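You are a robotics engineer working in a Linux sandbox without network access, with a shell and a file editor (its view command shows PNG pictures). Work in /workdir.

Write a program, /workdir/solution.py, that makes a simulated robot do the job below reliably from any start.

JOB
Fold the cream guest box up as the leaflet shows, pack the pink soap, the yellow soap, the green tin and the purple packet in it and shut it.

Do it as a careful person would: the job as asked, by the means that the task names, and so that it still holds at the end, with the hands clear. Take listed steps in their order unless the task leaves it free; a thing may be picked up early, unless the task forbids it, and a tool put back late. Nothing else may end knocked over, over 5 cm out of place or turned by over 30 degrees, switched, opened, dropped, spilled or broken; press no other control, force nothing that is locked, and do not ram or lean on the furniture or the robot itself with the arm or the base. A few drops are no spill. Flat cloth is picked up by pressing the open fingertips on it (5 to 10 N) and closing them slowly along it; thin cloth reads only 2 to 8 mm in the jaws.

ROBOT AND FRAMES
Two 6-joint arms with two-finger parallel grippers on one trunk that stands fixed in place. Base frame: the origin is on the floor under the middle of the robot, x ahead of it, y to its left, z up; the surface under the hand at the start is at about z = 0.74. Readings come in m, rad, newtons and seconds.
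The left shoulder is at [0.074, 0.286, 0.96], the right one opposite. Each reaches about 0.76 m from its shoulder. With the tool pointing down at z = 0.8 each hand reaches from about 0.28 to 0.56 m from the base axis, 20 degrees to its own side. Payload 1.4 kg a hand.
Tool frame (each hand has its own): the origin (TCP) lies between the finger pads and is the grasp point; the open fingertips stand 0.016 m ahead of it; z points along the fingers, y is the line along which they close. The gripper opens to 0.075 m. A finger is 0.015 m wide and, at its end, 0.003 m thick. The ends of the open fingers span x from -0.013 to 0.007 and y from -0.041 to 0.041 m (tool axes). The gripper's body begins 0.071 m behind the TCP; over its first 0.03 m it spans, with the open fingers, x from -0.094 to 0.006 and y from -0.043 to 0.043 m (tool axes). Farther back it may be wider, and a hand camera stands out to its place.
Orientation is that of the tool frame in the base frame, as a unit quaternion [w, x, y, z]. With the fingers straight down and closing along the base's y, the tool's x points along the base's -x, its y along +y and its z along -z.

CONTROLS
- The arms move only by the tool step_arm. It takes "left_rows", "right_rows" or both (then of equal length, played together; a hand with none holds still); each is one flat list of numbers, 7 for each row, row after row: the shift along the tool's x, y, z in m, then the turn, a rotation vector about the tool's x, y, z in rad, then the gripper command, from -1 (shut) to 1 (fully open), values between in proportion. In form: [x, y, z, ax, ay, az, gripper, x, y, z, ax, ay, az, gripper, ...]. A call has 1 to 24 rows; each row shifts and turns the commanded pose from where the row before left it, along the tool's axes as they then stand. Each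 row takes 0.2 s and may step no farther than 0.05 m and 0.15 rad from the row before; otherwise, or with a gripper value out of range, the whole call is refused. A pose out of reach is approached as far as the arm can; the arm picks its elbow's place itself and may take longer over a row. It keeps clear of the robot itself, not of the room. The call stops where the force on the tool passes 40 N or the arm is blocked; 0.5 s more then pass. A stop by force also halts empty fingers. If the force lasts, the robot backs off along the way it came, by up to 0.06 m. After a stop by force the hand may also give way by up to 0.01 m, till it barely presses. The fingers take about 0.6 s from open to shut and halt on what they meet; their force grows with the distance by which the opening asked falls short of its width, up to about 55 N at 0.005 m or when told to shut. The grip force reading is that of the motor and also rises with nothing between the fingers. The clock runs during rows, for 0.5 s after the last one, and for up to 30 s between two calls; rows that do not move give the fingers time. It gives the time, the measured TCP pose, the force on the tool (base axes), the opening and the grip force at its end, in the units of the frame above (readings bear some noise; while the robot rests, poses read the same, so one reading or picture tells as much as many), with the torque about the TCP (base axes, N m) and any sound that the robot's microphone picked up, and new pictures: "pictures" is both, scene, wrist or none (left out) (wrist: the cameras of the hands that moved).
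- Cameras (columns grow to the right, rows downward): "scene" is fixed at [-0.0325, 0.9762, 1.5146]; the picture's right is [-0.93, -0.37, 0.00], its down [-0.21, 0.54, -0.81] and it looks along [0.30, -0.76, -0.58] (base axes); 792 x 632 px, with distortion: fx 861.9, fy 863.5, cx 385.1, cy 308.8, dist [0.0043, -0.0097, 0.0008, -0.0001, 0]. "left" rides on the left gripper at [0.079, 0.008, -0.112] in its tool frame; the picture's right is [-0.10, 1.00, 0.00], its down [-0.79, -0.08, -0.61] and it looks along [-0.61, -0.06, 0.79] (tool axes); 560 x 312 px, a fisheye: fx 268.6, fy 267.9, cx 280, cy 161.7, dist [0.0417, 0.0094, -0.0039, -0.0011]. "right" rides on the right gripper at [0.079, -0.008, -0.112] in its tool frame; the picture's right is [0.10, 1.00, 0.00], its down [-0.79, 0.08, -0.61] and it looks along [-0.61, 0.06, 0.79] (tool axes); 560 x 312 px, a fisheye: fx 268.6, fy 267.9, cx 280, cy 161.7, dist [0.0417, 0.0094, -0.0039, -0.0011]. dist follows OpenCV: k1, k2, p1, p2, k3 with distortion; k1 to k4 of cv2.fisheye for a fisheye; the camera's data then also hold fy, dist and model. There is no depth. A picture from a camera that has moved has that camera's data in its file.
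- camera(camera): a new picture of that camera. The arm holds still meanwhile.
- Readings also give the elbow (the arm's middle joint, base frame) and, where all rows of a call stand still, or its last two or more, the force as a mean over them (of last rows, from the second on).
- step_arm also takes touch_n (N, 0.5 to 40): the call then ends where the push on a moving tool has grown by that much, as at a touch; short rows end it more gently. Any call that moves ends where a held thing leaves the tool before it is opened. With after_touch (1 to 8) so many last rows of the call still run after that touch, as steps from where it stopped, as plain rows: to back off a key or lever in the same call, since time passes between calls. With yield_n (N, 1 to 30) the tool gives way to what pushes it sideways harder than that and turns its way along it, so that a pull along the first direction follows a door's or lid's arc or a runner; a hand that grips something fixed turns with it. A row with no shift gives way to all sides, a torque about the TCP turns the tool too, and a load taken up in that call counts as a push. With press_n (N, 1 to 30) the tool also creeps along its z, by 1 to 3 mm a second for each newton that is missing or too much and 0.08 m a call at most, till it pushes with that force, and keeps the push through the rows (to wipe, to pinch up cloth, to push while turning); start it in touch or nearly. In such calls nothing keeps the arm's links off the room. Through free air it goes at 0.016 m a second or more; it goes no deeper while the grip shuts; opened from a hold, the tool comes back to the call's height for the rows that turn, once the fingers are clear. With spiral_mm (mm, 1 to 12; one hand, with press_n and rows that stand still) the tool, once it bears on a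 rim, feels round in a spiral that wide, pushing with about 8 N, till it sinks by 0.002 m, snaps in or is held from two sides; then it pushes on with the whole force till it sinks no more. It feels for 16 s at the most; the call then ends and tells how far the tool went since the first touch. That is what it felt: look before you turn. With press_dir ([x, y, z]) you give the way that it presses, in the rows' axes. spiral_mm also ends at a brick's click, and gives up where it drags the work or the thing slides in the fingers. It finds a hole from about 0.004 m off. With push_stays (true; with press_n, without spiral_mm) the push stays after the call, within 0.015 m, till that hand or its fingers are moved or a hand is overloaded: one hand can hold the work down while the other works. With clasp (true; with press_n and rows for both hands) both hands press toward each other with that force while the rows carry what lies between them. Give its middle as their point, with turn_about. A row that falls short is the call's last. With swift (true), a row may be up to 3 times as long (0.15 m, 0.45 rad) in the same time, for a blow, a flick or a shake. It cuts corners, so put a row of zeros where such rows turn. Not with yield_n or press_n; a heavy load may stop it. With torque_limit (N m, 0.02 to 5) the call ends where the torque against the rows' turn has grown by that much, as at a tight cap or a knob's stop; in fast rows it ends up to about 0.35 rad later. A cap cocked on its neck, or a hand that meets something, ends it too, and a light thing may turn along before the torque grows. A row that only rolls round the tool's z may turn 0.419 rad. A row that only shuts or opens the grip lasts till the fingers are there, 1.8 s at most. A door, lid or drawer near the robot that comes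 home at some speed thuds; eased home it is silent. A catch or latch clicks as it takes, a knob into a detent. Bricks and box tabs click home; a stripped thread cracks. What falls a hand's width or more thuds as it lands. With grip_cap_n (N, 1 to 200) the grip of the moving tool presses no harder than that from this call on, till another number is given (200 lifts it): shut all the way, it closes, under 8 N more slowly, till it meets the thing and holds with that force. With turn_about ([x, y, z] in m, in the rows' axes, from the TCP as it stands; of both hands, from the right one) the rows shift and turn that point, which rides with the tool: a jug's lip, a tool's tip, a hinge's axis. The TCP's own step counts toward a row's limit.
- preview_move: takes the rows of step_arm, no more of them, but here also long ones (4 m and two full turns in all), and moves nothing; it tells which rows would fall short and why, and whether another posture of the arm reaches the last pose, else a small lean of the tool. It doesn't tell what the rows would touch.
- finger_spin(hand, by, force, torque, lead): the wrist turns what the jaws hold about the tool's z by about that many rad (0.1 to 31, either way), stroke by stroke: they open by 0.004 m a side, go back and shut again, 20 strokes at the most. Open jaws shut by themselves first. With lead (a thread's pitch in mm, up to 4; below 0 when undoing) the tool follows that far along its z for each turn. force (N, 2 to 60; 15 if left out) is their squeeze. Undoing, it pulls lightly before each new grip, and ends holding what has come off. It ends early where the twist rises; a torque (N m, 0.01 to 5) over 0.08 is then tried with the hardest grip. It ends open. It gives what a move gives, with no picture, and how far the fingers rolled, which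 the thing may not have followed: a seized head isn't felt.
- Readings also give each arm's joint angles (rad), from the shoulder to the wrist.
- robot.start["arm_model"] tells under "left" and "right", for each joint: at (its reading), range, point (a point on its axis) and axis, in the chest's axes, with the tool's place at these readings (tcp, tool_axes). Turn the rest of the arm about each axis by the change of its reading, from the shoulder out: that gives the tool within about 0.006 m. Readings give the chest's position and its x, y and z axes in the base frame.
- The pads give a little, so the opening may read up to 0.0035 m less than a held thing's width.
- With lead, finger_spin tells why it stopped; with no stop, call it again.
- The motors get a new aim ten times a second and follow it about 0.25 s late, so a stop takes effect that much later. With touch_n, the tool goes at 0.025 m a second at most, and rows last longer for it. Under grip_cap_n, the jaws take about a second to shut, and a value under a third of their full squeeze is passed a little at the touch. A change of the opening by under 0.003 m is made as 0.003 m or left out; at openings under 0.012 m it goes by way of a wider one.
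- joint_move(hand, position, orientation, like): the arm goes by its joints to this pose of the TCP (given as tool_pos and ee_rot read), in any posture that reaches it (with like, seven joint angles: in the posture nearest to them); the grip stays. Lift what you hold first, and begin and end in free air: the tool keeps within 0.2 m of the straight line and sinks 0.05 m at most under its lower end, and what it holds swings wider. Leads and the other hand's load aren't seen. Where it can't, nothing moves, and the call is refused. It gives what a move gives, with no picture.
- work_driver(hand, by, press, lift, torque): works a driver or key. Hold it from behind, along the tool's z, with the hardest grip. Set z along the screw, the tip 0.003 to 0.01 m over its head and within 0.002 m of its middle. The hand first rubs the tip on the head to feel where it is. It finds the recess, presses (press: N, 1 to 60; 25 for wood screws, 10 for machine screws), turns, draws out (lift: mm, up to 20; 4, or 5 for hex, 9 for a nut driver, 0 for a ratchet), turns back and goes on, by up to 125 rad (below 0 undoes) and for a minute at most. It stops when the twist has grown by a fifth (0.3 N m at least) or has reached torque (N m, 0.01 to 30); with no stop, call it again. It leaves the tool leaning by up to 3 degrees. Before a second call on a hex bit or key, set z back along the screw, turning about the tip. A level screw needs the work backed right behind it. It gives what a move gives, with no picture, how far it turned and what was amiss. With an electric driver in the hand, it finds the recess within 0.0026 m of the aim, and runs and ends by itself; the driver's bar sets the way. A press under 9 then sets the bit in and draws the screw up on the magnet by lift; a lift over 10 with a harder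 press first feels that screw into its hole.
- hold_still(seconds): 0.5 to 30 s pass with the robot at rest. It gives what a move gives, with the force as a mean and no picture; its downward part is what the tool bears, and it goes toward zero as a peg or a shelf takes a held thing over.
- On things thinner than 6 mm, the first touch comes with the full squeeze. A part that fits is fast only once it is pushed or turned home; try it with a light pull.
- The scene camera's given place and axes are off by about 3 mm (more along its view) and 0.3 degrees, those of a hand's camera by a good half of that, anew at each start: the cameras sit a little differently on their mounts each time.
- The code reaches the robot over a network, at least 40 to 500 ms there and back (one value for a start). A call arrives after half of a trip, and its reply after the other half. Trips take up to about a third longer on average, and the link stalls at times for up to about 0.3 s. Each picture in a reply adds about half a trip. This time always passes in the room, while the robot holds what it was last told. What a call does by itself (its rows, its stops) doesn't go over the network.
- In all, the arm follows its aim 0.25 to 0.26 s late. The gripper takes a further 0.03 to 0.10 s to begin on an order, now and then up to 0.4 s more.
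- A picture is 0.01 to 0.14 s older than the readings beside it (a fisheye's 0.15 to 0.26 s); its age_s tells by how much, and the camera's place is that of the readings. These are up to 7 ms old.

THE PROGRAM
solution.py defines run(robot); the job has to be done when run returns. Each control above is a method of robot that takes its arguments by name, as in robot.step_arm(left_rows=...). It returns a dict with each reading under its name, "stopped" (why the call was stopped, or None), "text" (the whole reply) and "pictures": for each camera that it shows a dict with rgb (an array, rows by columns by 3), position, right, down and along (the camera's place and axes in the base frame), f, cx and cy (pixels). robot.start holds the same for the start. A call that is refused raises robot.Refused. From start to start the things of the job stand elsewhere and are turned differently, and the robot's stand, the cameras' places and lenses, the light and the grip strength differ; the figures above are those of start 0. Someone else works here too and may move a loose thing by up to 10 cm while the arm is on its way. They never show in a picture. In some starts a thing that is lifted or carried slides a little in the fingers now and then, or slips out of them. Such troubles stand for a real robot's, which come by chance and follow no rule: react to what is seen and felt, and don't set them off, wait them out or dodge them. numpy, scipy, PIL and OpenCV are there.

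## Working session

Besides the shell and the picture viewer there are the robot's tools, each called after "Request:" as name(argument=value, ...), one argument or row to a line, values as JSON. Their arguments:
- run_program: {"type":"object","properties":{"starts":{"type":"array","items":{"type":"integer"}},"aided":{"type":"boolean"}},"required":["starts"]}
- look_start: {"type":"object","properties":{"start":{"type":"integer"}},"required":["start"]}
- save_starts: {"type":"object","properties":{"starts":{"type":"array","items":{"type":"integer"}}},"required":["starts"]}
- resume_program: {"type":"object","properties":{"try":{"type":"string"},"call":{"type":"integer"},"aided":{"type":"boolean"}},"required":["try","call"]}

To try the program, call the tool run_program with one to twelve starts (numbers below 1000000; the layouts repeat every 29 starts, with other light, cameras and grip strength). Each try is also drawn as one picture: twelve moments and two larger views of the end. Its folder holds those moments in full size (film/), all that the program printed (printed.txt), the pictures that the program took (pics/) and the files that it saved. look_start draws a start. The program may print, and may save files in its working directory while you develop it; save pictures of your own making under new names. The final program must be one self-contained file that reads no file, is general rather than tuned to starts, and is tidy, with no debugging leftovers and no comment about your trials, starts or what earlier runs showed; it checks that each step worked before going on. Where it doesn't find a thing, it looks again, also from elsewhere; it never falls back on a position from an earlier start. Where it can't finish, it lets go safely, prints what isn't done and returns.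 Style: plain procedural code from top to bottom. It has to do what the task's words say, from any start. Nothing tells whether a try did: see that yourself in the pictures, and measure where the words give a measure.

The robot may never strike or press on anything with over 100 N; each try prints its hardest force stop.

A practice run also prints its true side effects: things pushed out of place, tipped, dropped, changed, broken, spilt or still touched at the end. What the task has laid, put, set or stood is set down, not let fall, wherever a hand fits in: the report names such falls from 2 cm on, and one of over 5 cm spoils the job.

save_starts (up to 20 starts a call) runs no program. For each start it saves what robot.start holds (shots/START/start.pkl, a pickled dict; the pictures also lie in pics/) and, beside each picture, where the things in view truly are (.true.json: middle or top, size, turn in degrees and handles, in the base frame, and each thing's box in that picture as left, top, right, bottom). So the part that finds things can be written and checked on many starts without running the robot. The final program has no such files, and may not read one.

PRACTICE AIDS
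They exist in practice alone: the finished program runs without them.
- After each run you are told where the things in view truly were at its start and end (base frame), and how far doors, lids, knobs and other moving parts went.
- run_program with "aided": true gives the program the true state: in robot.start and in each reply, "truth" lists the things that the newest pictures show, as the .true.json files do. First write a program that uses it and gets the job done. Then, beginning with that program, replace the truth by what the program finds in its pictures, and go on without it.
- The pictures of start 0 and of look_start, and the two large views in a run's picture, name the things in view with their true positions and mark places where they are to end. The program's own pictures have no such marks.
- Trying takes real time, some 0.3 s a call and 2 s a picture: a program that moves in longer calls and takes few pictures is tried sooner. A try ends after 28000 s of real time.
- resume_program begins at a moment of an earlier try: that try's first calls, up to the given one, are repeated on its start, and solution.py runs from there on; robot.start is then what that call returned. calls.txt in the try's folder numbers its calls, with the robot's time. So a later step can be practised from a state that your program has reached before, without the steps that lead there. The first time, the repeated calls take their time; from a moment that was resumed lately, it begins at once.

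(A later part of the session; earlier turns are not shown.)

```bash
cd /workdir && cat src/20_move.py src/60_flaps.py src/65_place.py
```

```text
# ---------------------------------------------------------------------------------- moving

FINGERTIP = np.array([2.0, 0, 16])
NO_PUSH = (0, 0, 0)
WAIT = {}


def to(p=None, R=None, gap=None, push=None):
    """A waypoint in the box frame: fingertip, attitude, opening, force to exert. What is left out stays."""
    values = dict(p=p, R=R, gap=gap, push=push)
    return {name: np.array(value, float) for name, value in values.items() if value is not None}


def read_pose(hand):
    w, x, y, z = job.reading[hand + '_ee_rot']
    return 1e3 * np.array(job.reading[hand + '_tool_pos']) - TABLE, Rotation.from_quat([x, y, z, w]).as_matrix()


def read_gap(hand):
    return 1e3 * job.reading[hand + '_gripper_width']


def link_angles(hand, p, R):
    """The angles of the links while the motors read this tool pose."""
    near = np.array(job.reading[hand + '_joint angles'])[JOINTS]
    return inverse(arms[hand].nominal, p, R, near)[0] + arms[hand].give


def sag(chain, q):
    """How far the arm's own weight turns each link beyond its motor."""
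    _, R, points, axes = forward(chain, q)
    centres = np.array([(points[1] + points[2]) / 2, (points[2] + points[3]) / 2, points[3], points[4],
                        points[5] + 30 * R[:, 2]])
    lever = np.array([LINK_WEIGHT[max(j - 1, 0):] @ (centres[max(j - 1, 0):] - points[j]) for j in range(6)])
    return FLEX * (lever[:, 0] * axes[:, 1] - lever[:, 1] * axes[:, 0])


def set_up(robot):
    job.robot, job.reading = robot, robot.start
    box.pose, box.folds = np.zeros(3), dict.fromkeys(PANELS, 0.0)
    room.scene_camera, room.things, room.far_side = {}, {}, np.full(len(CELL_Y), CELL_X[-1])
    for hand, arm in arms.items():
        arm.nominal = arm.chain = nominal_chain(robot.start, hand)
        arm.errors, arm.give, arm.heading = np.zeros(17), np.zeros(6), np.zeros(6)
        p, R = arm.command = read_pose(hand)
        arm.give = sag(arm.nominal, link_angles(hand, p, R))
        arm.q = link_angles(hand, p, R)
        arm.gap, arm.push, arm.finger, arm.squeeze, arm.fell_short = read_gap(hand), np.zeros(3), 0, False, False
        camera = camera_of(robot.start['pictures'][hand])
        arm.mount = R.T @ (camera['p'] - p), R.T @ camera['R']


def from_box(points, pose):
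    return np.asarray(points) @ rot_z(pose[2]).T + [pose[0], pose[1], 0]


def into_box(points, pose):
    return (np.asarray(points) - [pose[0], pose[1], 0]) @ rot_z(pose[2])


def guided_point(hand, gap):
    """The point that waypoints lead: between the fingertips, or the tip of finger -1 or 1."""
    return FINGERTIP + [0, arms[hand].finger * gap / 2, 0]


def tip_at(hand, q, gap):
    p, R = forward(arms[hand].chain, q)[:2]
    return into_box(p + R @ guided_point(hand, gap), box.pose), rot_z(-box.pose[2]) @ R


def aimed_tip(hand):
    return tip_at(hand, arms[hand].q, arms[hand].gap)


def measured_tip(hand):
    return tip_at(hand, link_angles(hand, *read_pose(hand)), read_gap(hand))[0]


def posture(hand, p, R, gap, near, pose):
    """Joint angles and their margin for a waypoint, with the box at this pose."""
    R = rot_z(pose[2]) @ R
    return inverse(arms[hand].chain, from_box(p, pose) - R @ guided_point(hand, gap), R, near)


def best_posture(hand, p, R, gap, pose):
    tries = [posture(hand, p, R, gap, MID_POSTURE + [0, 0, 0, 0, 0, roll], pose) for roll in (-1.2, 1.2)]
    return max(tries, key=lambda found: found[1])


def can_hold(hand, p, R, pose):
    """Whether the arm reaches a waypoint with ease, clear of its shelf and of what stands behind the box."""
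    arm = arms[hand]
    q, margin = best_posture(hand, p, R, 30, pose)
    if margin < 0.1:
        return False
    as_read, truly = (np.vstack(arm_parts(chain, q, 30)[:-1]) for chain in (arm.nominal, arm.chain))
    return (shelf_clearance(as_read) > 22 and shelf_clearance(truly) > 6
            and (truly @ [1, 0, -0.5, 1] < np.interp(truly[:, 1], CELL_Y, room.far_side)).all())


def grip_value(hand):
    return -1.0 if arms[hand].squeeze else float(np.clip(arms[hand].gap / 37.5 - 1, -1, 1))


def motor_row(hand, p, R, gap, push):
    """What to tell the motors so that the soft arm reaches a waypoint and pushes as asked."""
    arm = arms[hand]
    q, margin = posture(hand, p, R, gap, arm.q, box.pose)
    if margin < -0.2:
        raise InterruptedError('out of reach')
    arm.heading = np.clip(arm.heading + (q - arm.q) / 0.004, -1, 1)
    arm.q, arm.gap, arm.push = q, float(gap), push
    _, _, points, axes = forward(arm.chain, q)
    torque = np.cross(axes, from_box(p, box.pose) - points) @ (rot_z(box.pose[2]) @ push)
    arm.give = sag(arm.nominal, q) - FLEX * torque - PLAY * arm.heading
    motors = q - arm.give + torque / STIFFNESS + LAG * arm.heading
    aim = forward(arm.nominal, np.clip(motors, *(arm.nominal['limits'] + [0.07, -0.07]).T))
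    return aim[0], aim[1], grip_value(hand)


def rows_needed(start, end, speed, turn):
    change = (end['push'] - start['push']) @ start['R']
    angle = np.degrees(np.linalg.norm(rotation_vector(start['R'].T @ end['R'])))
    return int(np.ceil(max(1, np.linalg.norm(end['p'] - start['p']) / speed,
                           angle / turn + 0.6 * np.linalg.norm(change[:2]),
                           np.linalg.norm(change / [2.5, 2.5, 6]))))


def plan_rows(paths, speed, turn):
    now = {hand: to(*aimed_tip(hand), arms[hand].gap, arms[hand].push) for hand in paths}
    rows = {hand: [] for hand in paths}
    for k in range(max(map(len, paths.values()))):
        goal = {hand: {**now[hand], **path[min(k, len(path) - 1)]} for hand, path in paths.items()}
        count = max(rows_needed(now[hand], goal[hand], speed, turn) for hand in paths)
        for hand in paths:
            start, end = now[hand], goal[hand]
            twist = rotation_vector(start['R'].T @ end['R'])
            for s in np.arange(1, count + 1) / count:
                p, gap, push = (start[name] * (1 - s) + end[name] * s for name in ('p', 'gap', 'push'))
                rows[hand].append(motor_row(hand, p, start['R'] @ rotation(twist * s), gap, push))
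        now = goal
    return list(zip(*rows.values()))


def play_rows(hands, rows, options):
    """Send one call's worth of rows and return how many of them are done."""
    numbers = {hand + '_rows': [] for hand in hands}
    sources, done = [], 0
    while len(sources) < 24 and done < len(rows):
        steps = []
        for hand, (p, R, _) in zip(hands, rows[done]):
            p0, R0 = arms[hand].command
            steps.append(np.r_[R0.T @ (p - p0), rotation_vector(R0.T @ R)])
        excess = max(1, *[max(np.linalg.norm(s[:3]) / 49, np.linalg.norm(s[3:]) / 0.149) for s in steps])
        for hand, step, row in zip(hands, np.array(steps) / excess, rows[done]):
            p0, R0 = arms[hand].command
            arms[hand].command = p0 + R0 @ step[:3], R0 @ rotation(step[3:])
            numbers[hand + '_rows'] += [*map(float, step[:3] / 1e3), *map(float, step[3:]), row[2]]
        sources.append(done)
        done += excess == 1
    job.reading = job.robot.step_arm(**numbers, **options)
    text = job.reading['text']
    for hand in hands:
        arms[hand].fell_short |= f'{hand} hand out of reach' in text
    stop = job.reading['stopped']
    if stop:
        take_up_after_stop(hands, stop)
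        if 'left the tool' not in text:
            raise InterruptedError(stop)
        if 'stopped in row ' in text:
            return sources[int(text.split('stopped in row ')[1].split()[0]) - 1]
    return done


def take_up_after_stop(moving, stop):
    """A stop makes both hands slack: let the one that was holding the box down press again."""
    commands = {hand: arms[hand].command for hand in HANDS}
    for hand in HANDS:
        arms[hand].command = read_pose(hand)
    for hand in set(HANDS) - set(moving):
        if arms[hand].push.any() and hand + ' hand' not in stop:
            play_rows([hand], [[(*commands[hand], grip_value(hand))]] * 2, {})
        else:
            start_afresh(hand)


def start_afresh(hand):
    """Plan from where the hand really is."""
    arm = arms[hand]
    arm.q, arm.gap, arm.push = link_angles(hand, *read_pose(hand)), read_gap(hand), np.zeros(3)
    arm.squeeze = False


def move_together(paths, speed=36, turn=7.5, **options):
    """Lead hands through their waypoints, by speed and turn a row. A stop raises InterruptedError."""
    try:
        rows = plan_rows(paths, speed, turn)
        while rows:
            rows = rows[play_rows(list(paths), rows, options):]
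    except InterruptedError:
        for hand in paths:
            start_afresh(hand)
        raise


def move(hand, *path, **options):
    move_together({hand: path}, **options)


def rise(hand, height):
    x, y, z = aimed_tip(hand)[0]
    if z < height - 1:
        move(hand, to(push=NO_PUSH), to([x, y, height]))


def renew_command(hand):
    """After a row has fallen short, the robot's commanded pose is unknown: set it to the measured one."""
    try:
        pose, now = read_pose(hand), job.reading
        job.reading = job.robot.joint_move(hand=hand, position=list(now[hand + '_tool_pos']),
                                           orientation=list(now[hand + '_ee_rot']),
                                           like=list(now[hand + '_joint angles']))
    except job.robot.Refused:
        return
    arms[hand].command, arms[hand].fell_short = pose, False
    start_afresh(hand)


def catch_up(hand, tolerance):
    """Friction leaves the hand short of its aim: lead it on, level, till it is there."""
    goal = aimed_tip(hand)[0]
    for _ in range(3):
        missing = (goal - measured_tip(hand)) * [1, 1, 0]
        if np.linalg.norm(missing) < tolerance:
            return
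        move(hand, to(aimed_tip(hand)[0] + missing), WAIT, speed=10)


def travel(hand, p, R, gap):
    """Go straight to a waypoint in free air, rolling the wrist the way that its range allows."""
    if arms[hand].fell_short:
        renew_command(hand)
    start, q_start = aimed_tip(hand)[0], arms[hand].q
    q_end = best_posture(hand, p, R, gap, box.pose)[0]
    between = [to(start * (1 - s) + np.array(p) * s, tip_at(hand, q_start * (1 - s) + q_end * s, gap)[1], gap)
               for s in (0.25, 0.5, 0.75)]
    move(hand, *between, to(p, R, gap))


def let_go(hand):
    """Stop pushing, open a little and draw the fingers back along their length."""
    arms[hand].finger, arms[hand].squeeze = 0, False
    p, R = aimed_tip(hand)
    move(hand, to(push=NO_PUSH), to(gap=min(75, read_gap(hand) + 14)), WAIT, WAIT, to(p - 50 * R[:, 2]),
         speed=12, grip_cap_n=200)


def carefully(hand, step, *details):
    """Carry out a step; if the hand is stopped on the way, take it back so that the step can be tried again."""
    try:
        step(*details)
    except InterruptedError as reason:
        print(f'{step.__name__} was stopped: {reason}')
        let_go(hand)
        return False
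    return True


# ---------------------------------------------------------------------------------- creasing flaps

# Folded card springs back by about two fifths, so a fold that has to stay upright is first bent far
# beyond. Each stage: fold, share of the free lean (inward below 0), opening, force, its dip.
SIDE_STAGES = [(136, -1, 10, 8.5, 50), (137, -0.4, 18, 8.5, 54), (138, 1, 24, 9, 60), (138, 1, 24, 9, 60),
               (141, 1, 24, 11, 68), (145, 1, 24, 14, 72)]
WING_STAGES = [(145, -1, 10, 9, 55), (154, -0.4, 18, 8, 66), (158, 0, 22, 7, 72), (158, 0, 22, 7, 72)]


def flap_of(name, hinge, outward, heading, length):
    """A panel whose hinge lies on the table, and the heading with which the left hand works on it."""
    direction = np.r_[cos_sin(outward), 0]
    return SimpleNamespace(name=name, hinge=np.r_[hinge, 0], outward=outward, direction=direction, heading=heading,
                           length=length, outer_finger=np.sign(attitude(heading)[:, 1] @ direction))


def side_flap(sign, heading=-90):
    return flap_of(SIDE[sign] + ' side', (86.5 * sign, 0), 90 - 90 * sign, heading, 39.3)


def wing_flap(sign):
    return flap_of(SIDE[sign] + ' lid wing', (82.1 * sign, 178), 90 - 90 * sign, 90, 31.2)


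FRONT_FLAP = flap_of('wall top', (-15, -105.6), -90, 0, 45.4)
LID_FLAP = flap_of('lid flap', (0, 228.7), 90, 0, 30.3)


def beside(flap, outward, height=CARD):
    return flap.hinge + outward * flap.direction + [0, 0, height]


def on_flap(flap, fold, radius, off=0):
    """A point of the folded flap, or off its outer face."""
    return beside(flap, *(radius * cos_sin(fold) + off * cos_sin(fold - 90) + [0, HALF]))


def leaning(flap, lean):
    return attitude(flap.heading, lean, flap.outward)


def free_lean(flap, p, wanted, pose):
    """As much of the wanted lean, outward or (below 0) inward, as the left arm can make at p."""
    if can_hold('left', p, leaning(flap, wanted), pose):
        return wanted
    lean = 0
    for share in (1 / 2, 1 / 4, 1 / 8, 1 / 16):
        if can_hold('left', p, leaning(flap, lean + share * wanted), pose):
            lean += share * wanted
    return lean


def look_at_flap(flap, low, high):
    look_from('left', beside(flap, 15, 95), leaning(flap, 0), any_fold(flap.name, low, high))


def pin(hand, p, R, force):
    """Hold the box down with the shut fingers."""
    arms[hand].finger = 0
    rise(hand, 70)
    travel(hand, np.add(p, [0, 0, 65]), R, 0)
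    move(hand, to(np.add(p, [0, 0, 10])), speed=25)
    move(hand, to(p), to(push=(0, 0, -3)), to(push=(0, 0, -force)), speed=5)


def unpin(hand):
    """Fingertips that have dug into the card may cling to it: work them free, and see that the box stays."""
    def edges_in_place():
        in_sight, found = refine_box([take_view(hand)], box.pose, box.folds, {}, (5, 3, 2))[2:]
        return found / (in_sight + 1)

    before, height = edges_in_place(), aimed_tip(hand)[0][2]
    move(hand, to(gap=14, push=(0, 0, -3)), WAIT, WAIT, WAIT)
    rise(hand, height + 14)
    for _ in range(3):
        move(hand, to(gap=0), WAIT, WAIT, to(gap=16), WAIT, WAIT)
        rise(hand, height + 34)
        if edges_in_place() > 0.6 * before:
            break
    rise(hand, height + 67)


def pinch_up(flap):
    """Lift a flat flap a little: press one fingertip behind its hinge, squeeze its edge with the other, roll."""
    def level(gap, roll=0):
        return leaning(flap, np.degrees(2.3 / gap) + roll)

    def pressing(force):
        return -1.2 * flap.direction - [0, 0, force]

    arms['left'].finger = -flap.outer_finger
    gap, spot = flap.length + 4.5, beside(flap, -4.5)
    roll = free_lean(flap, spot, -34, box.pose)
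    travel('left', beside(flap, -9.5, 62), level(gap + 10), gap + 10)
    move('left', to(beside(flap, -9.5, 11)), speed=25)
    move('left', to(beside(flap, -9.5)), to(push=(0, 0, -4)), WAIT, to(beside(flap, -6.5), level(gap + 4), gap + 4),
         to(spot, level(gap), gap, pressing(4)), WAIT, WAIT, to(push=pressing(26)), WAIT, speed=4)
    move('left', to(gap=gap - 4), WAIT, WAIT)
    move('left', to(R=level(gap, roll - 3), push=pressing(24)), turn=4)
    move('left', to(R=level(gap, roll + 17)))
    move('left', to(gap=gap + 8), WAIT, to(push=NO_PUSH), to(beside(flap, -4.5, 30)))


def scoop(hand, flap, fold, lean, R):
    """Slip the outer finger under a flap's raised edge and grip its faces; tell how far from the hinge."""
    def under(clear, height):
        return beside(flap, edge[0] + (height - edge[1]) * np.tan(np.radians(lean)) + clear, height)

    def closed(lifted, gap):
        return to(beside(flap, *(flap.length * cos_sin(lifted) - bite * cos_sin(90 - lean) + [0, HALF])), gap=gap)

    arms[hand].finger = flap.outer_finger
    edge = flap.length * cos_sin(fold) + HALF * cos_sin(fold - 90) + [0, HALF]
    bite = np.clip((edge[1] - 2) / cos_sin(lean)[0], 4, 12)
    low = max(2, edge[1] - bite * cos_sin(lean)[0])
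    touching = max(10, bite / np.tan(np.radians(max(30, fold + lean))))
    travel(hand, under(7, edge[1] + 30), R, max(26, touching + 18))
    move(hand, to(under(7, low + 8)), speed=20)
    move(hand, to(under(7, low + 3)), to(under(-2, low)), WAIT, speed=5)
    move(hand, to(gap=touching), WAIT, WAIT, closed((fold + 90 - lean) / 2, (touching + 3.3) / 2),
         closed(90 - lean, 3.3), WAIT, WAIT, to(gap=0), WAIT, WAIT)
    check_grip(hand, flap.name)
    return flap.length - bite


def check_grip(hand, name):
    if not 0.6 < read_gap(hand) < 9:
        raise InterruptedError(f'the {name} is not between the fingers')


def turn_up(flap):
    """Take a slightly raised flap by its faces and turn it past upright."""
    def held(fold, force=0):
        return to(on_flap(flap, fold, radius), leaning(flap, 90 - fold), 0, (0, 0, -force))

    arms['left'].finger = flap.outer_finger
    lean = free_lean(flap, beside(flap, flap.length + 14, 25), 36, box.pose)
    beyond = -free_lean(flap, beside(flap, -15, 25), -20, box.pose)
    radius = scoop('left', flap, box.folds[flap.name], lean, leaning(flap, lean))
    move('left', *[held(fold, fold / 150) for fold in np.linspace(90 - lean, 90 + beyond, 9)[1:]], WAIT)
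    move('left', held(90 + 0.6 * beyond), held(90 + 0.3 * beyond), held(90), to(beside(flap, 27, radius), gap=36),
         WAIT, to(beside(flap, 27, 58)))


def stand_up(flap):
    for tries in range(9):
        look_at_flap(flap, 0, 80 if tries else 0)
        if box.folds[flap.name] > 38:
            return
        carefully('left', pinch_up if box.folds[flap.name] < 12 else turn_up, flap)
    raise RuntimeError(f'the {flap.name} did not come up')


def grip_upright(flap):
    """Grip a standing flap from above, so that it ends upright."""
    fold, radius = box.folds[flap.name], flap.length - 13
    arms['left'].finger = 0
    if fold < 65:
        lean = free_lean(flap, beside(flap, flap.length + 5, 45), 65 - fold, box.pose)
        radius = scoop('left', flap, fold, lean, leaning(flap, lean))
        move('left', to(on_flap(flap, 90, radius), leaning(flap, 0)))
        arms['left'].finger = 0
    else:
        overhang = flap.length * cos_sin(fold)[0]
        travel('left', beside(flap, overhang / 2, 62), leaning(flap, 0), abs(overhang) + 26)
        move('left', WAIT, to(beside(flap, overhang / 2, radius)), to(on_flap(flap, 90, radius), gap=8), WAIT,
             to(gap=0), WAIT, WAIT, WAIT, speed=12)
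    check_grip('left', flap.name)


def overbend(flap, stages, seconds):
    """Roll a standing flap inward in the grip, press it on down with the outer finger and let the crease set."""
    def stage(fold, share, gap, force, dip):
        along, down = force * cos_sin(dip)
        return to(on_flap(flap, fold, radius, HALF), leaning(flap, share * (inward if share < 0 else outward)), gap,
                  -along * flap.direction - [0, 0, down])

    grip_upright(flap)
    radius = min(flap.length - 7.5, measured_tip('left')[2] - HALF)
    arms['left'].finger = flap.outer_finger
    inward = -free_lean(flap, beside(flap, -15, 22), -35, box.pose)
    outward = free_lean(flap, beside(flap, -25, 15), 16, box.pose)
    move('left', *[stage(90 + s * inward, -s, 0, 3, 35 + s * inward) for s in np.linspace(0, 1, 4)], WAIT)
    move('left', stage(90 + inward, -1, 0, 6.5, inward + 4), *[stage(*row) for row in stages[:-2]])
    if np.linalg.norm(measured_tip('left') - flap.hinge) < 0.45 * radius:
        raise InterruptedError(f'the finger slipped down the {flap.name}')
    move('left', *[stage(*row) for row in stages[-2:]], WAIT)
    job.reading = job.robot.hold_still(seconds=seconds)
    move('left', stage(135, stages[-1][1], 24, 4, 58), stage(115, 0, 24, 1.5, 40), stage(93, 0, 24, 0, 0),
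         to(beside(flap, 11, radius)), to(beside(flap, 11, 60)))


def ease_back(flap):
    """Bend a flap that stays too far in a little outward again."""
    radius = flap.length - 14
    grip_upright(flap)
    move('left', to(on_flap(flap, 76, radius), leaning(flap, free_lean(flap, beside(flap, 6, radius), 14, box.pose))),
         WAIT, WAIT, to(on_flap(flap, 88, radius), leaning(flap, 0)), to(gap=24), WAIT, to(beside(flap, 0, 60)))


def set_upright(flap, span, stages, seconds):
    """Crease a standing flap till it stays upright by itself."""
    creased = 0
    for tries in range(7):
        look_at_flap(flap, 30, 120)
        fold = box.folds[flap.name]
        if span[0] - tries / 2 <= fold <= span[1] + tries:
            return
        if fold > span[1]:
            carefully('left', ease_back, flap)
        else:
            top, share, gap, force, dip = stages[-1]
            harder = (top + 3 * creased, share, gap, force * (1 + 0.12 * creased), dip)
            creased += carefully('left', overbend, flap, stages[:-1] + [harder], seconds)
    raise RuntimeError(f'the {flap.name} does not stay upright')


# ---------------------------------------------------------------------------------- placing the blank

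CELL = 4
CELL_X, CELL_Y = np.arange(100, 800, CELL), np.arange(-480, 600, CELL)
CELLS = np.array([[(x, y, 0) for y in CELL_Y] for x in CELL_X])
EASIEST_PLACE = np.array([370.0, 145, 0])   # where both arms reach all folds best
RIM_POINTS = SAMPLES.point[RIM][::3]


def survey_table():
    """Map the table's near edge and the outlines of all that lies or stands round the blank."""
    busy, seen = np.zeros((2, *CELLS.shape[:2]), bool)
    for hand, y in (('left', 230), ('right', -110)):
        for x, lean in ((290, 8), (370, -32)):
            travel_over(hand, (x, y, 190), attitude(0, lean, 0), 0)
            view = take_view(hand)
            index = pixel_index(view, project(view, CELLS))
            hidden = cv2.dilate(view['hidden'].astype(np.uint8), np.ones((11, 11)))[index] > 0
            covered = ~hidden & (np.linalg.norm(CELLS - view['p'], axis=-1) < 620)
            busy |= covered & (cv2.dilate(view['edges'].max(0), np.ones((3, 3)))[index] > 0.72)
            seen |= covered
        step_aside(hand)
    card = cv2.dilate((panel_at(into_box(CELLS, box.pose)) >= 0).astype(np.uint8), np.ones((7, 7))) > 0
    _, labels, stats, _ = cv2.connectedComponentsWithStats((busy & ~card).astype(np.uint8))
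    busy = (labels > 0) & (stats[labels, cv2.CC_STAT_AREA] > 25)
    strip = (CELL_Y > 0) & (CELL_Y < 420)
    line = busy[:, strip].sum(1) > 0.6 * (seen & ~card)[:, strip].sum(1) + 3
    room.near_edge = CELL_X[line & (CELL_X < box.pose[0] - 60)].max(initial=150)
    busy[CELL_X < room.near_edge + 14] = False
    room.clearance = CELL * cv2.distanceTransform((~busy).astype(np.uint8), cv2.DIST_L2, 5)
    behind = busy & (CELLS[..., 0] > box.pose[0] + 100) & (CELLS[..., 1] > 60)
    room.far_side = minimum_filter1d(np.where(behind, CELLS[..., 0], CELL_X[-1]).min(0), 17)


def crowding(pose, wanted, raised=0):
    """By how much the blank at this pose, but for a raised side, is nearer to other things than wanted."""
    cells = (from_box(RIM_POINTS[RIM_POINTS[:, 0] * raised < 114], pose) - CELLS[0, 0])[:, :2] / CELL
    short = np.maximum(wanted - map_coordinates(room.clearance, cells.T, order=1, mode='nearest'), 0)
    return short.max() + 5 * short.mean()


def poses_between(start, goal, count):
    """Poses on the way from start to goal; the blank's middle goes straight."""
    for s in np.linspace(0, 1, count):
        yaw = start[2] + s * wrapped(goal[2] - start[2])
        origin = (1 - s) * from_box(MIDDLE, start) + s * from_box(MIDDLE, goal) - rot_z(yaw) @ MIDDLE
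        yield np.r_[origin[:2], yaw]


def choose_work_place():
    def cost(pose):
        overhang = max(0, room.near_edge + 88 - pose[0])
        return np.linalg.norm(pose - EASIEST_PLACE) + 5 * (overhang + crowding(pose, 28))

    room.work_place = min((EASIEST_PLACE + [x, y, 0] for x in range(-20, 46, 5) for y in range(0, 51, 5)), key=cost)


def choose_first_side():
    """The side to raise first, and where the flat blank has to lie for that; it can only be shifted."""
    options = []
    for x in np.r_[box.pose[0], 330:541:15]:
        for y in np.r_[box.pose[1], 90:331:20]:
            pose = np.array([x, y, box.pose[2]])
            shift = np.linalg.norm(pose - box.pose)
            flat = [crowding(step, 14) for step in poses_between(box.pose, pose, 5)][1:]
            for sign in SIDE:
                raised = [crowding(step, 14, sign) for step in poses_between(pose, room.work_place, 13)]
                overhang = max(0, room.near_edge + 10 - from_box((126 * sign, 0, 0), pose)[0])
                cost = (3 * max(flat + raised) + crowding(pose, 28) + overhang + 6 * (shift > 0) + 0.02 * shift
                        + 0.03 * np.linalg.norm((pose - room.work_place)[:2]))
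                options += [(cost + 2 * (heading > 0), pose, side_flap(sign, heading)) for heading in (-90, 90)]
    best = np.inf, None, None
    for cost, pose, flap in sorted(options, key=lambda option: option[0]):
        if cost >= best[0]:
            break
        arms['left'].finger = -flap.outer_finger
        if can_hold('left', beside(flap, 15, 95), leaning(flap, 0), pose):
            cost += 4 * (38 + free_lean(flap, beside(flap, -4.5), -38, pose))
            arms['left'].finger = flap.outer_finger
            cost += 26 - free_lean(flap, beside(flap, flap.length + 14, 25), 26, pose)
            best = min(best, (cost, pose, flap), key=lambda option: option[0])
    if best[1] is None:
        raise RuntimeError('neither side of the blank is within reach')
    return best[1:]


def drag(hand, goal):
    """Shift the box under the fingertips that pin it, which hold on the card better than the table does."""
    p, start = aimed_tip(hand)[0], measured_tip(hand)
    shift = np.r_[(goal - box.pose)[:2], 0] @ rot_z(box.pose[2])
    move(hand, to(push=2.5 * unit(shift) - [0, 0, 8]), to(p + shift), WAIT, speed=12)
    catch_up(hand, 5)
    box.pose = np.r_[from_box(measured_tip(hand) - start, box.pose)[:2], box.pose[2]]
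    move(hand, to(p, push=(0, 0, -6)))
    unpin(hand)


def drag_blank(goal):
    spot = from_box(MIDDLE, box.pose)
    away = np.r_[(spot - arms['left'].chain['points'][0])[:2], 0]
    distance = np.linalg.norm(away)
    spot -= np.clip(distance - 480, 0, 60) * unit(away)
    bearing = np.degrees(np.arctan2(away[1], away[0])) - box.pose[2]
    lean = np.clip((distance - 380) / 5, 0, 22)
    pin('left', into_box(spot, box.pose) + [0, 0, CARD], attitude(bearing, lean, bearing + 180), 8)
    drag('left', goal)


def slide_by_side(sign, goal):
    """Carry the box toward a pose by one of its raised sides, as far as the wrist turns."""
    def reachable(heading):
        flap = side_flap(sign, heading)
        p, R = beside(flap, 0, 40), leaning(flap, 0)
        q = best_posture('left', p, R, 0, box.pose)[0]
        for count, pose in enumerate(way):
            q, margin = posture('left', p, R, 0, q, pose)
            if margin < 0.1:
                return count
        return len(way)

    def carried(pose, lift):
        return to(into_box(from_box(p, pose), box.pose) + [0, 0, lift], rot_z(pose[2] - box.pose[2]) @ R)

    arms['left'].finger = 0
    way = list(poses_between(box.pose, goal, 5 + int(abs(wrapped(goal[2] - box.pose[2])) / 10)))
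    flap = side_flap(sign, max((-90, 90), key=reachable))
    way = way[:reachable(flap.heading)]
    if not way:
        raise InterruptedError('out of reach')
    grip_upright(flap)
    p, R = aimed_tip('left')
    move('left', *[carried(pose, 7) for pose in way], WAIT, speed=20, turn=5)
    catch_up('left', 3)
    box.pose = way[-1]
    move('left', to(aimed_tip('left')[0] - [0, 0, 5]), WAIT, to(gap=56), WAIT, WAIT, WAIT, to(beside(flap, 6, 62)))


def bring_to_work_place(near_enough):
    """Once a side stands, put the box (back) where both arms reach it."""
    for _ in range(4):
        error = box.pose - room.work_place
        if np.linalg.norm([error[0], error[1], 2.5 * wrapped(error[2])]) < near_enough:
            return
        step_aside('right')
        raised = [sign for sign in SIDE if box.folds[SIDE[sign] + ' side'] > 20]
        sign = min(raised, key=lambda sign: from_box(side_flap(sign).hinge, box.pose)[0])
        carefully('left', slide_by_side, sign, room.work_place)
        rise('left', 95)
        look('left', any_fold(SIDE[sign] + ' side', 22, 110))
        near_enough += 4
    raise RuntimeError('the box could not be brought within reach of both arms')


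def watch_box():
    """Put the right hand where it is out of the left one's way and its camera looks along the sides."""
    travel_over('right', room.work_place + [-20, -240, 110], attitude(85, 45, -95), 0)


def place_blank():
    """Find the blank, calibrate on it and shift it to where a side can be raised; return that side."""
    find_blank()
    calibrate(4)
    survey_table()
    choose_work_place()
    goal, flap = choose_first_side()
    for _ in range(3):
        if np.linalg.norm((goal - box.pose)[:2]) < 16:
            break
        carefully('left', drag_blank, goal)
        rise('left', 130)
        look('left')
        goal, flap = choose_first_side()
    calibrate(10)
    return flap
```

```bash
cd /workdir && cat src/70_fold.py
```

```text
# ---------------------------------------------------------------------------------- sides and ears

def pin_front(sign):
    """Hold the flat front down with the right hand, away from the side that the left hand works on."""
    if sign < 0:
        pin('right', (70, -138, CARD), attitude(15, 48, -85), 14)
    else:
        pin('right', (-28, -138, CARD), attitude(-15, 45, -105), 14)


def twist_ear(sign, end, top):
    """Grip an ear from above and swing it inward about its upright hinge."""
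    def held(fold, flip, above=0, off=0):
        along = np.array([-sign, end, 0]) * np.r_[cos_sin(fold)[::-1], 0]
        inward = np.array([-sign, -end, 0]) * np.r_[cos_sin(fold), 0]
        p = np.array([86.5 * sign, 63 * end, 21.5 + 1.5 * flip + above]) + (39 + 3 * flip - 2 * end) * along
        return to(p - off * inward, np.c_[flip * along, np.cross([0, 0, -1], flip * along), [0, 0, -1]])

    def ease(flip):
        way = [held(fold, flip) for fold in np.linspace(start, top, 7)]
        q, least = best_posture('left', way[0]['p'], way[0]['R'], 10, box.pose)
        for point in way:
            q, margin = posture('left', point['p'], point['R'], 10, q, box.pose)
            least = min(least, margin)
        return least

    arms['left'].finger = 0
    name = ear_name(sign, end)
    start = max(8, box.folds[name])
    splay = 38 * cos_sin(box.folds[SIDE[sign] + ' side'])[0] * cos_sin(start)[0] + 0.6 * (start - box.folds[name])
    flip = max((-1, 1), key=ease)
    travel('left', **held(start, flip, 46, splay / 2), gap=abs(splay) + 24)
    move('left', held(start, flip, 31, splay / 2), WAIT, held(start, flip, off=splay / 2), WAIT,
         {**held(start, flip), **to(gap=8)}, WAIT, to(gap=0), WAIT, WAIT, WAIT, speed=12)
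    check_grip('left', name)
    move('left', *[held(fold, flip) for fold in np.linspace(start, top, 11)[1:]], WAIT)
    job.reading = job.robot.hold_still(seconds=10)
    move('left', *[held(fold, flip) for fold in np.linspace(top, 85, 5)[1:]], to(gap=18), WAIT, WAIT,
         held(85, flip, 50))


def ear_name(sign, end):
    return SIDE[sign] + (' front ear' if end < 0 else ' back ear')


def look_at_ears(sign, *choices):
    look_from('left', (50 * sign - 10, 0, 100), attitude(0), *choices)


def fold_ear(sign, end):
    name = ear_name(sign, end)
    for top in (147, 152, 156):
        carefully('left', twist_ear, sign, end, top)
        look_at_ears(sign, any_fold(name, -40, 130))
        if box.folds[name] > 77:
            return
    raise RuntimeError(f'the {name} does not stay in')


def fold_sides_and_ears(first):
    signs = [int(np.sign(first.hinge[0])), -int(np.sign(first.hinge[0]))]
    for sign, flap in zip(signs, (first, side_flap(signs[1]))):
        stand_up(flap)
        bring_to_work_place(14)
        pin_front(sign)
        set_upright(side_flap(sign), (84.5, 95), SIDE_STAGES, 14)
        if flap is first:
            unpin('right')
            watch_box()
    for sign in signs[::-1]:
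        if sign == signs[0]:
            bring_to_work_place(28)
            pin_front(sign)
        look_at_ears(sign, *[any_fold(ear_name(sign, end), -50, 30) for end in SIDE])
        for end in (-sign, sign):
            fold_ear(sign, end)
        unpin('right')


# ---------------------------------------------------------------------------------- the front wall

FRONT_X = -10       # where the right hand works on the front, between the tabs
FRONT_VIEW = (-45, -126, 125), attitude(43, 30, 223)
LOCKED_FRONT = {'front wall': 89.0, 'wall top': 88.0, 'inner wall': 91.0}
FRONT_STATES = [LOCKED_FRONT] + [{'front wall': float(wall), 'wall top': min(0.9 * rest, 26 + 0.2 * rest),
                                  'inner wall': max(0.1 * rest, 0.8 * rest - 26)}
                                 for wall in range(0, 58, 3) for rest in range(wall // 3, 70 + wall, 4)]


def from_front(lean, pitch=20):
    """The right hand's attitude for work on the front: it leans toward -y and toward the robot."""
    return rot_x(lean) @ rot_y(-pitch) @ attitude(0)


def on_inner_wall(wall, top, inner, radius, off=0):
    """A point of the inner wall for these folds of front wall, wall top and inner wall."""
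    total = wall + top + inner
    y, z = ([66.5, HALF] + 39.1 * cos_sin(wall) + 6.8 * cos_sin(wall + top) + radius * cos_sin(total)
            + off * cos_sin(total - 90))
    return np.array([0, -y, z])


def lift_front_edge():
    for _ in range(6):
        look_at_flap(FRONT_FLAP, -4, 50)
        if box.folds['wall top'] + box.folds['inner wall'] > 8:
            return
        carefully('left', pinch_up, FRONT_FLAP)
        box.folds['inner wall'] = 3.0
    raise RuntimeError('the front edge did not come up')


def raise_front():
    """Grip the inner wall, crease the wall top, and draw the front wall up behind it."""
    def rolled(total):
        return to(on_inner_wall(0, total - 14, 14, radius), from_front(90 - total), push=(0, 1, 0))

    def drawn(wall, total, force):
        return to(on_inner_wall(wall, (total - wall) / 2, (total - wall) / 2, radius), from_front(90 - total),
                  push=np.r_[0, force * cos_sin(wall)[::-1]])

    flap = flap_of('inner wall', (0, -105.6), -90, 0, FRONT_FLAP.length)
    radius = scoop('right', flap, box.folds['wall top'] + box.folds['inner wall'], 40, from_front(40)) - 6.8
    arms['right'].squeeze = True
    move('right', rolled(55), rolled(74), WAIT)
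    move('right', rolled(100), WAIT)
    move('right', drawn(0, 98, 0), drawn(15, 96, 6), drawn(30, 94, 6), drawn(50, 92, 5), drawn(70, 90, 4),
         drawn(84, 88, 4), WAIT)
    move('right', drawn(65, 90, 2), drawn(42, 90, 0))
    arms['right'].squeeze = False
    move('right', to(gap=20), WAIT, WAIT, to(on_inner_wall(42, 24, 24, 55)))


def push_front_by_inner_wall(wall, top, inner):
    """Push the front wall upright with the back of the inner finger, so that the inner wall tips over the ears."""
    def pushing(folds, force, off=HALF):
        return to(on_inner_wall(*folds, 32, off) + [FRONT_X, 0, 0], push=np.r_[0, force * cos_sin(sum(folds))[::-1]])

    arms['right'].finger = -FRONT_FLAP.outer_finger
    travel('right', on_inner_wall(wall, top, inner, 55, 12) + [FRONT_X, 0, 0], from_front(32), 42)
    move('right', pushing((wall, top, inner), 0, off=12))
    move('right', pushing((wall, top, inner), 0), pushing((65, 52, 10), 1), pushing((77, 66, 13), 2.5),
         to((FRONT_X, -33, 44), from_front(30), 44, (0, -0.5, -5.5)), WAIT, speed=10)


def push_front_by_its_face(wall):
    """Where the inner wall points inward already, push the front wall upright with the outer finger."""
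    def pushing(fold, force, off=HALF):
        y, z = [66.5, HALF] + 24 * cos_sin(fold) + off * cos_sin(fold - 90)
        return to((FRONT_X, -y, z), push=(0, force, 0))

    arms['right'].finger = FRONT_FLAP.outer_finger
    before = pushing(wall, 0, off=12)
    travel('right', before['p'] - 80 * from_front(42)[:, 2], from_front(42), 72)
    move('right', before, pushing(wall, 0), pushing(70, 2), pushing(84, 4), WAIT, speed=12)
    move('right', to(gap=58), to(R=from_front(30), gap=44), WAIT, to(push=(0, 0, -5)), WAIT)
    arms['right'].finger = -FRONT_FLAP.outer_finger


def press_inner_wall_down():
    """Bear on the inner wall ever harder, till its crease gives and the finger drops to the base."""
    for height in range(37, -20, -7):
        goal = measured_tip('right')[2] - 5
        if goal < 14:
            return
        inside = np.sqrt(max(0, 32 ** 2 - (43 - goal) ** 2))
        try:
            move('right', to((FRONT_X, inside - 61, height), from_front(np.clip(1.3 * (goal - 22), 0, 30)),
                             inside + 12, (0, -2 - (43 - goal) / 12, -7)))
        except InterruptedError:
            break
    if measured_tip('right')[2] > 24:
        raise InterruptedError('the inner wall did not go down')


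def lock_front():
    """Fold the inner wall down inside, close the fingers on the double wall and slide its tabs into the slots."""
    def astride(gap, height=12):
        return to((FRONT_X, gap / 2 - 68, height), from_front(0), gap, NO_PUSH)

    wall, top, inner = (box.folds[name] for name in LOCKED_FRONT)
    if top + inner > 75:
        push_front_by_its_face(wall)
    else:
        push_front_by_inner_wall(wall, top, inner)
    press_inner_wall_down()
    arms['right'].finger = 0
    move('right', astride(30), WAIT)
    for gap in (22, 17, 13.5, 10, 7):
        move('right', astride(gap), WAIT, WAIT)
    if read_gap('right') > 14:
        raise InterruptedError('the double wall did not close')
    move('right', to(gap=0), WAIT, WAIT, to((FRONT_X, -64, 5), push=(0, 0, -20)), *[WAIT] * 8, grip_cap_n=10)
    move('right', to(push=(0, 0, -3)), to(gap=30, push=NO_PUSH), WAIT, WAIT, grip_cap_n=200)
    move('right', to((FRONT_X, -63, 85)), speed=20)


def fold_front():
    bring_to_work_place(22)
    watch_box()
    lift_front_edge()
    pin('left', (-20, 15, CARD), attitude(0, 25, 90), 22)
    for _ in range(8):
        look_from('right', *FRONT_VIEW, FRONT_STATES)
        if box.folds['front wall'] > 78:
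            box.folds.update(LOCKED_FRONT)
            box.folds.update({f'{side} {part}': 89.0 for side in SIDE.values() for part in ('side', 'front ear')})
            unpin('left')
            return
        carefully('right', raise_front if box.folds['front wall'] < 15 else lock_front)
    raise RuntimeError('the tabs of the front wall did not lock')


# ---------------------------------------------------------------------------------- the lid

def on_lid(wall, total, radius, off=0, x=0):
    """A point of the lid, or off its inner face, for a fold of the back wall and a total of wall and lid."""
    return np.r_[x, [66.5, HALF] + 39.1 * cos_sin(wall) + radius * cos_sin(total) + off * cos_sin(total + 90)]


def lid_push(total, force):
    return np.r_[0, force * cos_sin(total + 90)]


def lid_states(walls, lids):
    return [{'back wall': wall, 'lid': lid} for wall in np.arange(*walls, 5.0) for lid in np.arange(*lids, 1.5)]


def lid_total():
    return box.folds['back wall'] + box.folds['lid']


def lift_lid():
    """Lift the lid off the table by a wing, which turns in a light grip."""
    def lifted(wall, force):
        return to(on_lid(wall, wall + 4 * force, 72.4, 12, 82.1), attitude(-90, 6 + 0.2 * wall, -90),
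                  push=lid_push(wall, force))

    arms['left'].finger = 0
    x = 82.1 + 15 * cos_sin(box.folds['right lid wing'])[0]
    travel('left', (x, 172, 62), attitude(-90, 6, -90), 28)
    move('left', WAIT, to((x, 178, 12)), to((82.1, 178, 13), gap=8), WAIT, to(gap=0), WAIT, WAIT, WAIT, speed=12)
    check_grip('left', 'right lid wing')
    move('left', *[lifted(wall, 2) for wall in (15, 30, 45, 55)], WAIT, grip_cap_n=15)
    move('left', lifted(42, 0.8), lifted(28, 0), to(gap=20), WAIT, WAIT, to(on_lid(28, 28, 72, 60, 82)),
         grip_cap_n=200)


def raise_back_wall():
    """Push the lid up from behind till the back wall stands, and let the crease set."""
    def pushed(total):
        return to(on_lid(90, total, 98, -HALF, 30) + [0, 4, 0], push=lid_push(total, 2))

    def top_edge(wall, lid):
        return on_lid(wall, wall + lid, 124.5, x=30)

    arms['left'].finger = 0
    wall, lid = box.folds['back wall'], box.folds['lid']
    travel('left', top_edge(wall, lid) + [0, 30, 60], attitude(90, 10, 90), 0)
    move('left', to(top_edge(wall, lid) + [0, 25, -22]), WAIT)
    move('left', *[to(top_edge(wall + (90 - wall) * s, lid + 8 * s) + [0, 2, -25], push=(0, -min(1.2, 2.4 * s), 0))
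                   for s in np.linspace(0, 1, 6)], WAIT, speed=15)
    move('left', pushed(106), WAIT, pushed(116), WAIT, speed=10)
    job.reading = job.robot.hold_still(seconds=8)
    move('left', *[to(on_lid(fold, fold + 15, 98, x=30), push=NO_PUSH) for fold in (80, 60, 45)],
         to(top_edge(45, 15) + [0, 30, 40]), speed=15)


def fold_lid():
    look_from('left', (0, 130, 90), attitude(45))
    bring_to_work_place(28)
    pin('right', (10, 22, CARD), attitude(-25, 38, -110), 18)
    for sign in SIDE:
        stand_up(wing_flap(sign))
        set_upright(wing_flap(sign), (90, 108), WING_STAGES, 10)
    stand_up(LID_FLAP)
    for _ in range(5):
        step = lift_lid if lid_total() < 12 else raise_back_wall
        carefully('left', step)
        rise('left', 130 if step is lift_lid else 190)
        look('left', lid_states((0, 70), (-4, 32)))
        if lid_total() > 45:
            return
    raise RuntimeError('the back wall did not come up')
```

```bash
cd /workdir && awk '$1>=150' runs/064_start66/log.txt | cut -c1-125 | head -90
```

```text
152 LOOK3 426,183,-32 e-0.4,0.8,0.0 500/0.99/99 
152 CAL l n8 res0.38 r n9 res0.34 -3.6,1.2,0.1 2.5,-0.1,-1.4
152 MARK fold_sides_and_ears call 90
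158 LOOK4 426,184,-32 e-0.1,-0.3,0.0 465/0.99/99  LS=-1(0)
164 . pinch_up l:-78.5,0.2,11.0 F-0,0,0 g54.0/0  
168 . pinch_up l:-86.5,-2.2,-0.4 F-1,-0,25 g44.0/0  
169 . pinch_up l:-86.1,-2.9,-1.1 F-3,0,27 g42.4/13  
172 . pinch_up l:-82.8,-2.7,3.5 F-5,0,26 g40.2/1  LS=41
173 . pinch_up l:-82.3,-2.1,2.4 F0,2,25 g41.6/8  LS=19
176 . pinch_up l:-79.0,-0.6,32.8 F2,1,-1 g51.6/0  
178 LOOK5 425,183,-32 e-0.2,-0.4,0.2 534/0.96/82  LS=18(18)
185 . scoop l:-130.0,-1.1,9.6 F-1,-1,3 g28.1/0  
187 . scoop l:-115.2,-0.8,0.8 F0,0,1 g28.1/0  
190 . scoop l:-102.0,-0.3,25.5 F1,0,0 g0.0/42 box7,1,1 LS=14
190 PRINT turn_up was stopped: the left side is not between the fingers
192 . let_go l:-128.7,-0.2,67.1 F1,-1,-1 g14.0/0 box7,1,1 
196 LOOK6 433,179,-31 e-1.9,0.3,0.5 519/0.97/83  LS=12(14)
203 . scoop l:-133.4,-0.8,9.2 F-1,1,2 g28.1/0  
205 . scoop l:-119.3,-0.1,-0.3 F-1,-0,0 g28.1/0  
207 . scoop l:-103.6,-1.4,28.3 F0,-0,1 g0.0/41 box8,0,0 
207 PRINT turn_up was stopped: the left side is not between the fingers
210 . let_go l:-131.3,-1.3,67.6 F-0,-0,-2 g14.0/0 box8,0,0 
214 LOOK7 441,176,-31 e-0.5,-0.7,0.0 509/0.96/85  LS=12(13)
220 . pinch_up l:-76.0,-1.5,9.5 F1,-0,0 g53.7/0  
223 . pinch_up l:-85.9,-3.3,-1.7 F-3,0,27 g44.0/1  
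224 . pinch_up l:-85.3,-3.4,-1.3 F-2,-0,27 g43.5/21  
228 . pinch_up l:-81.7,-3.8,3.8 F-0,-0,26 g38.1/0  LS=24
229 . pinch_up l:-81.3,-3.3,2.5 F1,-1,26 g38.9/0  LS=16
232 . pinch_up l:-79.4,1.1,31.4 F-1,0,-1 g51.8/0  
234 LOOK8 440,176,-31 e-0.5,-0.3,0.2 532/0.95/74  LS=17(17)
241 . scoop l:-131.6,0.6,10.4 F-3,-1,1 g28.4/0  
243 . scoop l:-115.8,-1.5,1.3 F-1,0,0 g28.4/0  LS=18
246 . scoop l:-100.8,0.1,24.6 F0,-0,0 g0.0/41 box15,2,2 
246 PRINT turn_up was stopped: the left side is not between the fingers
249 . let_go l:-133.1,-0.8,65.3 F1,-1,-3 g14.0/0 box15,2,2 
252 LOOK9 453,170,-29 e-0.4,0.3,0.9 541/0.96/81  LS=19(19)
259 . scoop l:-129.7,-1.7,9.7 F-0,1,1 g28.4/0  
261 . scoop l:-115.6,-0.5,1.5 F-0,1,1 g28.4/0  
264 . scoop l:-101.0,-0.8,24.9 F-1,1,2 g3.8/6 box17,1,1 LS=25
264    !! ['stopped in row 8 (left hand): the held thing left the tool; the commanded pose is now the measured one']
267 . turn_up l:-76.9,-0.9,25.2 F2,1,0 g0.0/41 box29,1,1 
270 . turn_up l:-110.6,-1.0,58.2 F1,-0,-1 g35.9/0 box29,1,1 
272 LOOK10 479,157,-29 e-0.0,-0.4,0.2 528/0.93/84  LS=26(24)
278 . scoop l:-130.4,0.6,13.7 F-2,-0,1 g28.4/0  
280 . scoop l:-114.7,0.3,7.2 F-1,0,1 g28.4/0 box2,-0,1 
283 . scoop l:-102.4,1.1,24.5 F0,-1,1 g0.0/41 box10,1,1 LS=21
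283 PRINT turn_up was stopped: the left side is not between the fingers
286 . let_go l:-132.7,0.4,62.9 F3,-0,-2 g14.0/0 box10,1,1 
290 LOOK11 489,153,-28 e-0.3,-0.1,0.4 519/0.96/65  LS=21(21)
296 . scoop l:-129.9,-0.5,11.5 F-2,1,2 g28.1/0  
298 . scoop l:-116.5,0.2,3.7 F-1,1,0 g28.1/0  
300 . scoop l:-101.7,1.6,26.6 F-0,-0,0 g0.0/41 box9,2,1 LS=19
300 PRINT turn_up was stopped: the left side is not between the fingers
303 . let_go l:-132.3,0.1,64.6 F1,-1,-2 g14.0/0 box9,2,1 
307 LOOK12 497,149,-27 e-0.5,0.9,0.6 515/0.96/75  LS=19(19)
313 . scoop l:-129.7,2.0,11.6 F-2,0,2 g28.4/0  
315 . scoop l:-116.0,0.7,2.0 F0,-1,0 g28.4/0  
318 . scoop l:-97.9,2.9,27.9 F0,1,-0 g1.9/53 box13,1,1 LS=47
320 . turn_up l:-68.3,1.9,35.5 F-1,0,1 g1.6/53 box12,2,1 LS=100
323 . turn_up l:-111.8,2.1,58.7 F2,0,-2 g35.9/0 box15,2,1 LS=51
323 PRINT not done: folding the box, packing it, shutting it (the left side did not come up)
330 END cpu 36 
```

```bash
cd /workdir && ls runs/064_start66 | grep -v pkl; for s in 60 63 66 69 70 72 75 77; do echo $s $(stat -c %y runs/064_start$s/log.txt runs/064_start$s/film.png runs/064_start$s/look01.pkl | cut -c12-19) $(tail -n 1 runs/064_start$s/log.txt); done; grep -h -A3 ' scoop ' runs/062_start*/log.txt | grep -v '^--' | grep -E 'scoop|PRINT' | awk '{print}' | cut -c1-100 | grep -E '/[3-5][0-9]|PRINT' | head -50
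```

```text
calls.txt
film
film.png
log.txt
pics
printed.txt
solution.py
60 13:52:02 00:00:00 13:13:11 1528 END cpu 290
63 13:35:36 00:00:00 13:12:48 840 END cpu 111
66 13:18:36 00:00:00 13:12:51 330 END cpu 36
69 13:18:35 00:00:00 13:12:48 315 END cpu 36
70 13:39:31 00:00:00 13:13:07 1017 END cpu 115
72 13:35:56 00:00:00 13:13:12 835 END cpu 123
75 13:19:07 00:00:00 13:14:28 358 END cpu 52
77 13:30:29 00:00:00 13:13:11 695 END cpu 108
214 . scoop l:-90.9,-2.4,26.3 F0,0,0 g1.9/56 box3,-2,-1 LS=76
332 . scoop l:91.3,-2.4,27.3 F1,0,0 g1.9/55  RS=83
666 . scoop l:-91.5,177.3,21.5 F-1,1,1 g2.2/54 box3,0,-0 lw=63
740 . scoop l:88.7,177.8,23.8 F1,0,0 g2.2/55  rw=75
761 . scoop l:86.5,177.4,15.6 F2,-0,-0 g2.4/31  rw=79
270 . scoop l:-90.1,1.2,26.5 F-1,0,1 g2.0/53 box5,-2,1 LS=74
380 . scoop l:88.0,0.5,31.2 F2,-0,-1 g0.0/39 box-7,-0,1 RS=13
380 PRINT turn_up was stopped: the right side is not between the fingers
401 . scoop l:-82.9,-1.2,29.7 F-0,-0,4 g2.2/50 box8,-1,0 LS=87
434 . scoop l:-90.0,-1.5,23.5 F-1,0,-1 g2.2/51 box-0,-3,-0 LS=85 FW=-2
172 . scoop l:81.8,0.8,32.9 F1,-0,1 g2.2/52 box-10,0,-0 RS=81
361 . scoop l:-87.2,0.6,34.4 F-1,-0,0 g2.2/50 box10,-1,-0 LS=75
407 . scoop l:-87.8,1.2,26.7 F-2,-1,-1 g1.9/51  LS=89 FW=-2
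667 . scoop r:0.3,-129.2,23.8 F-1,-2,2 g2.2/43  FW=3 WT=30 IW=17
169 . scoop l:-102.9,-1.2,28.7 F1,0,0 g2.3/52 box8,-3,-2 LS=46
212 . scoop l:-93.8,-0.6,24.2 F-0,1,-1 g2.3/52  LS=76
284 . scoop l:89.4,2.2,30.9 F1,0,2 g2.0/52 box-4,3,-0 RS=77
```

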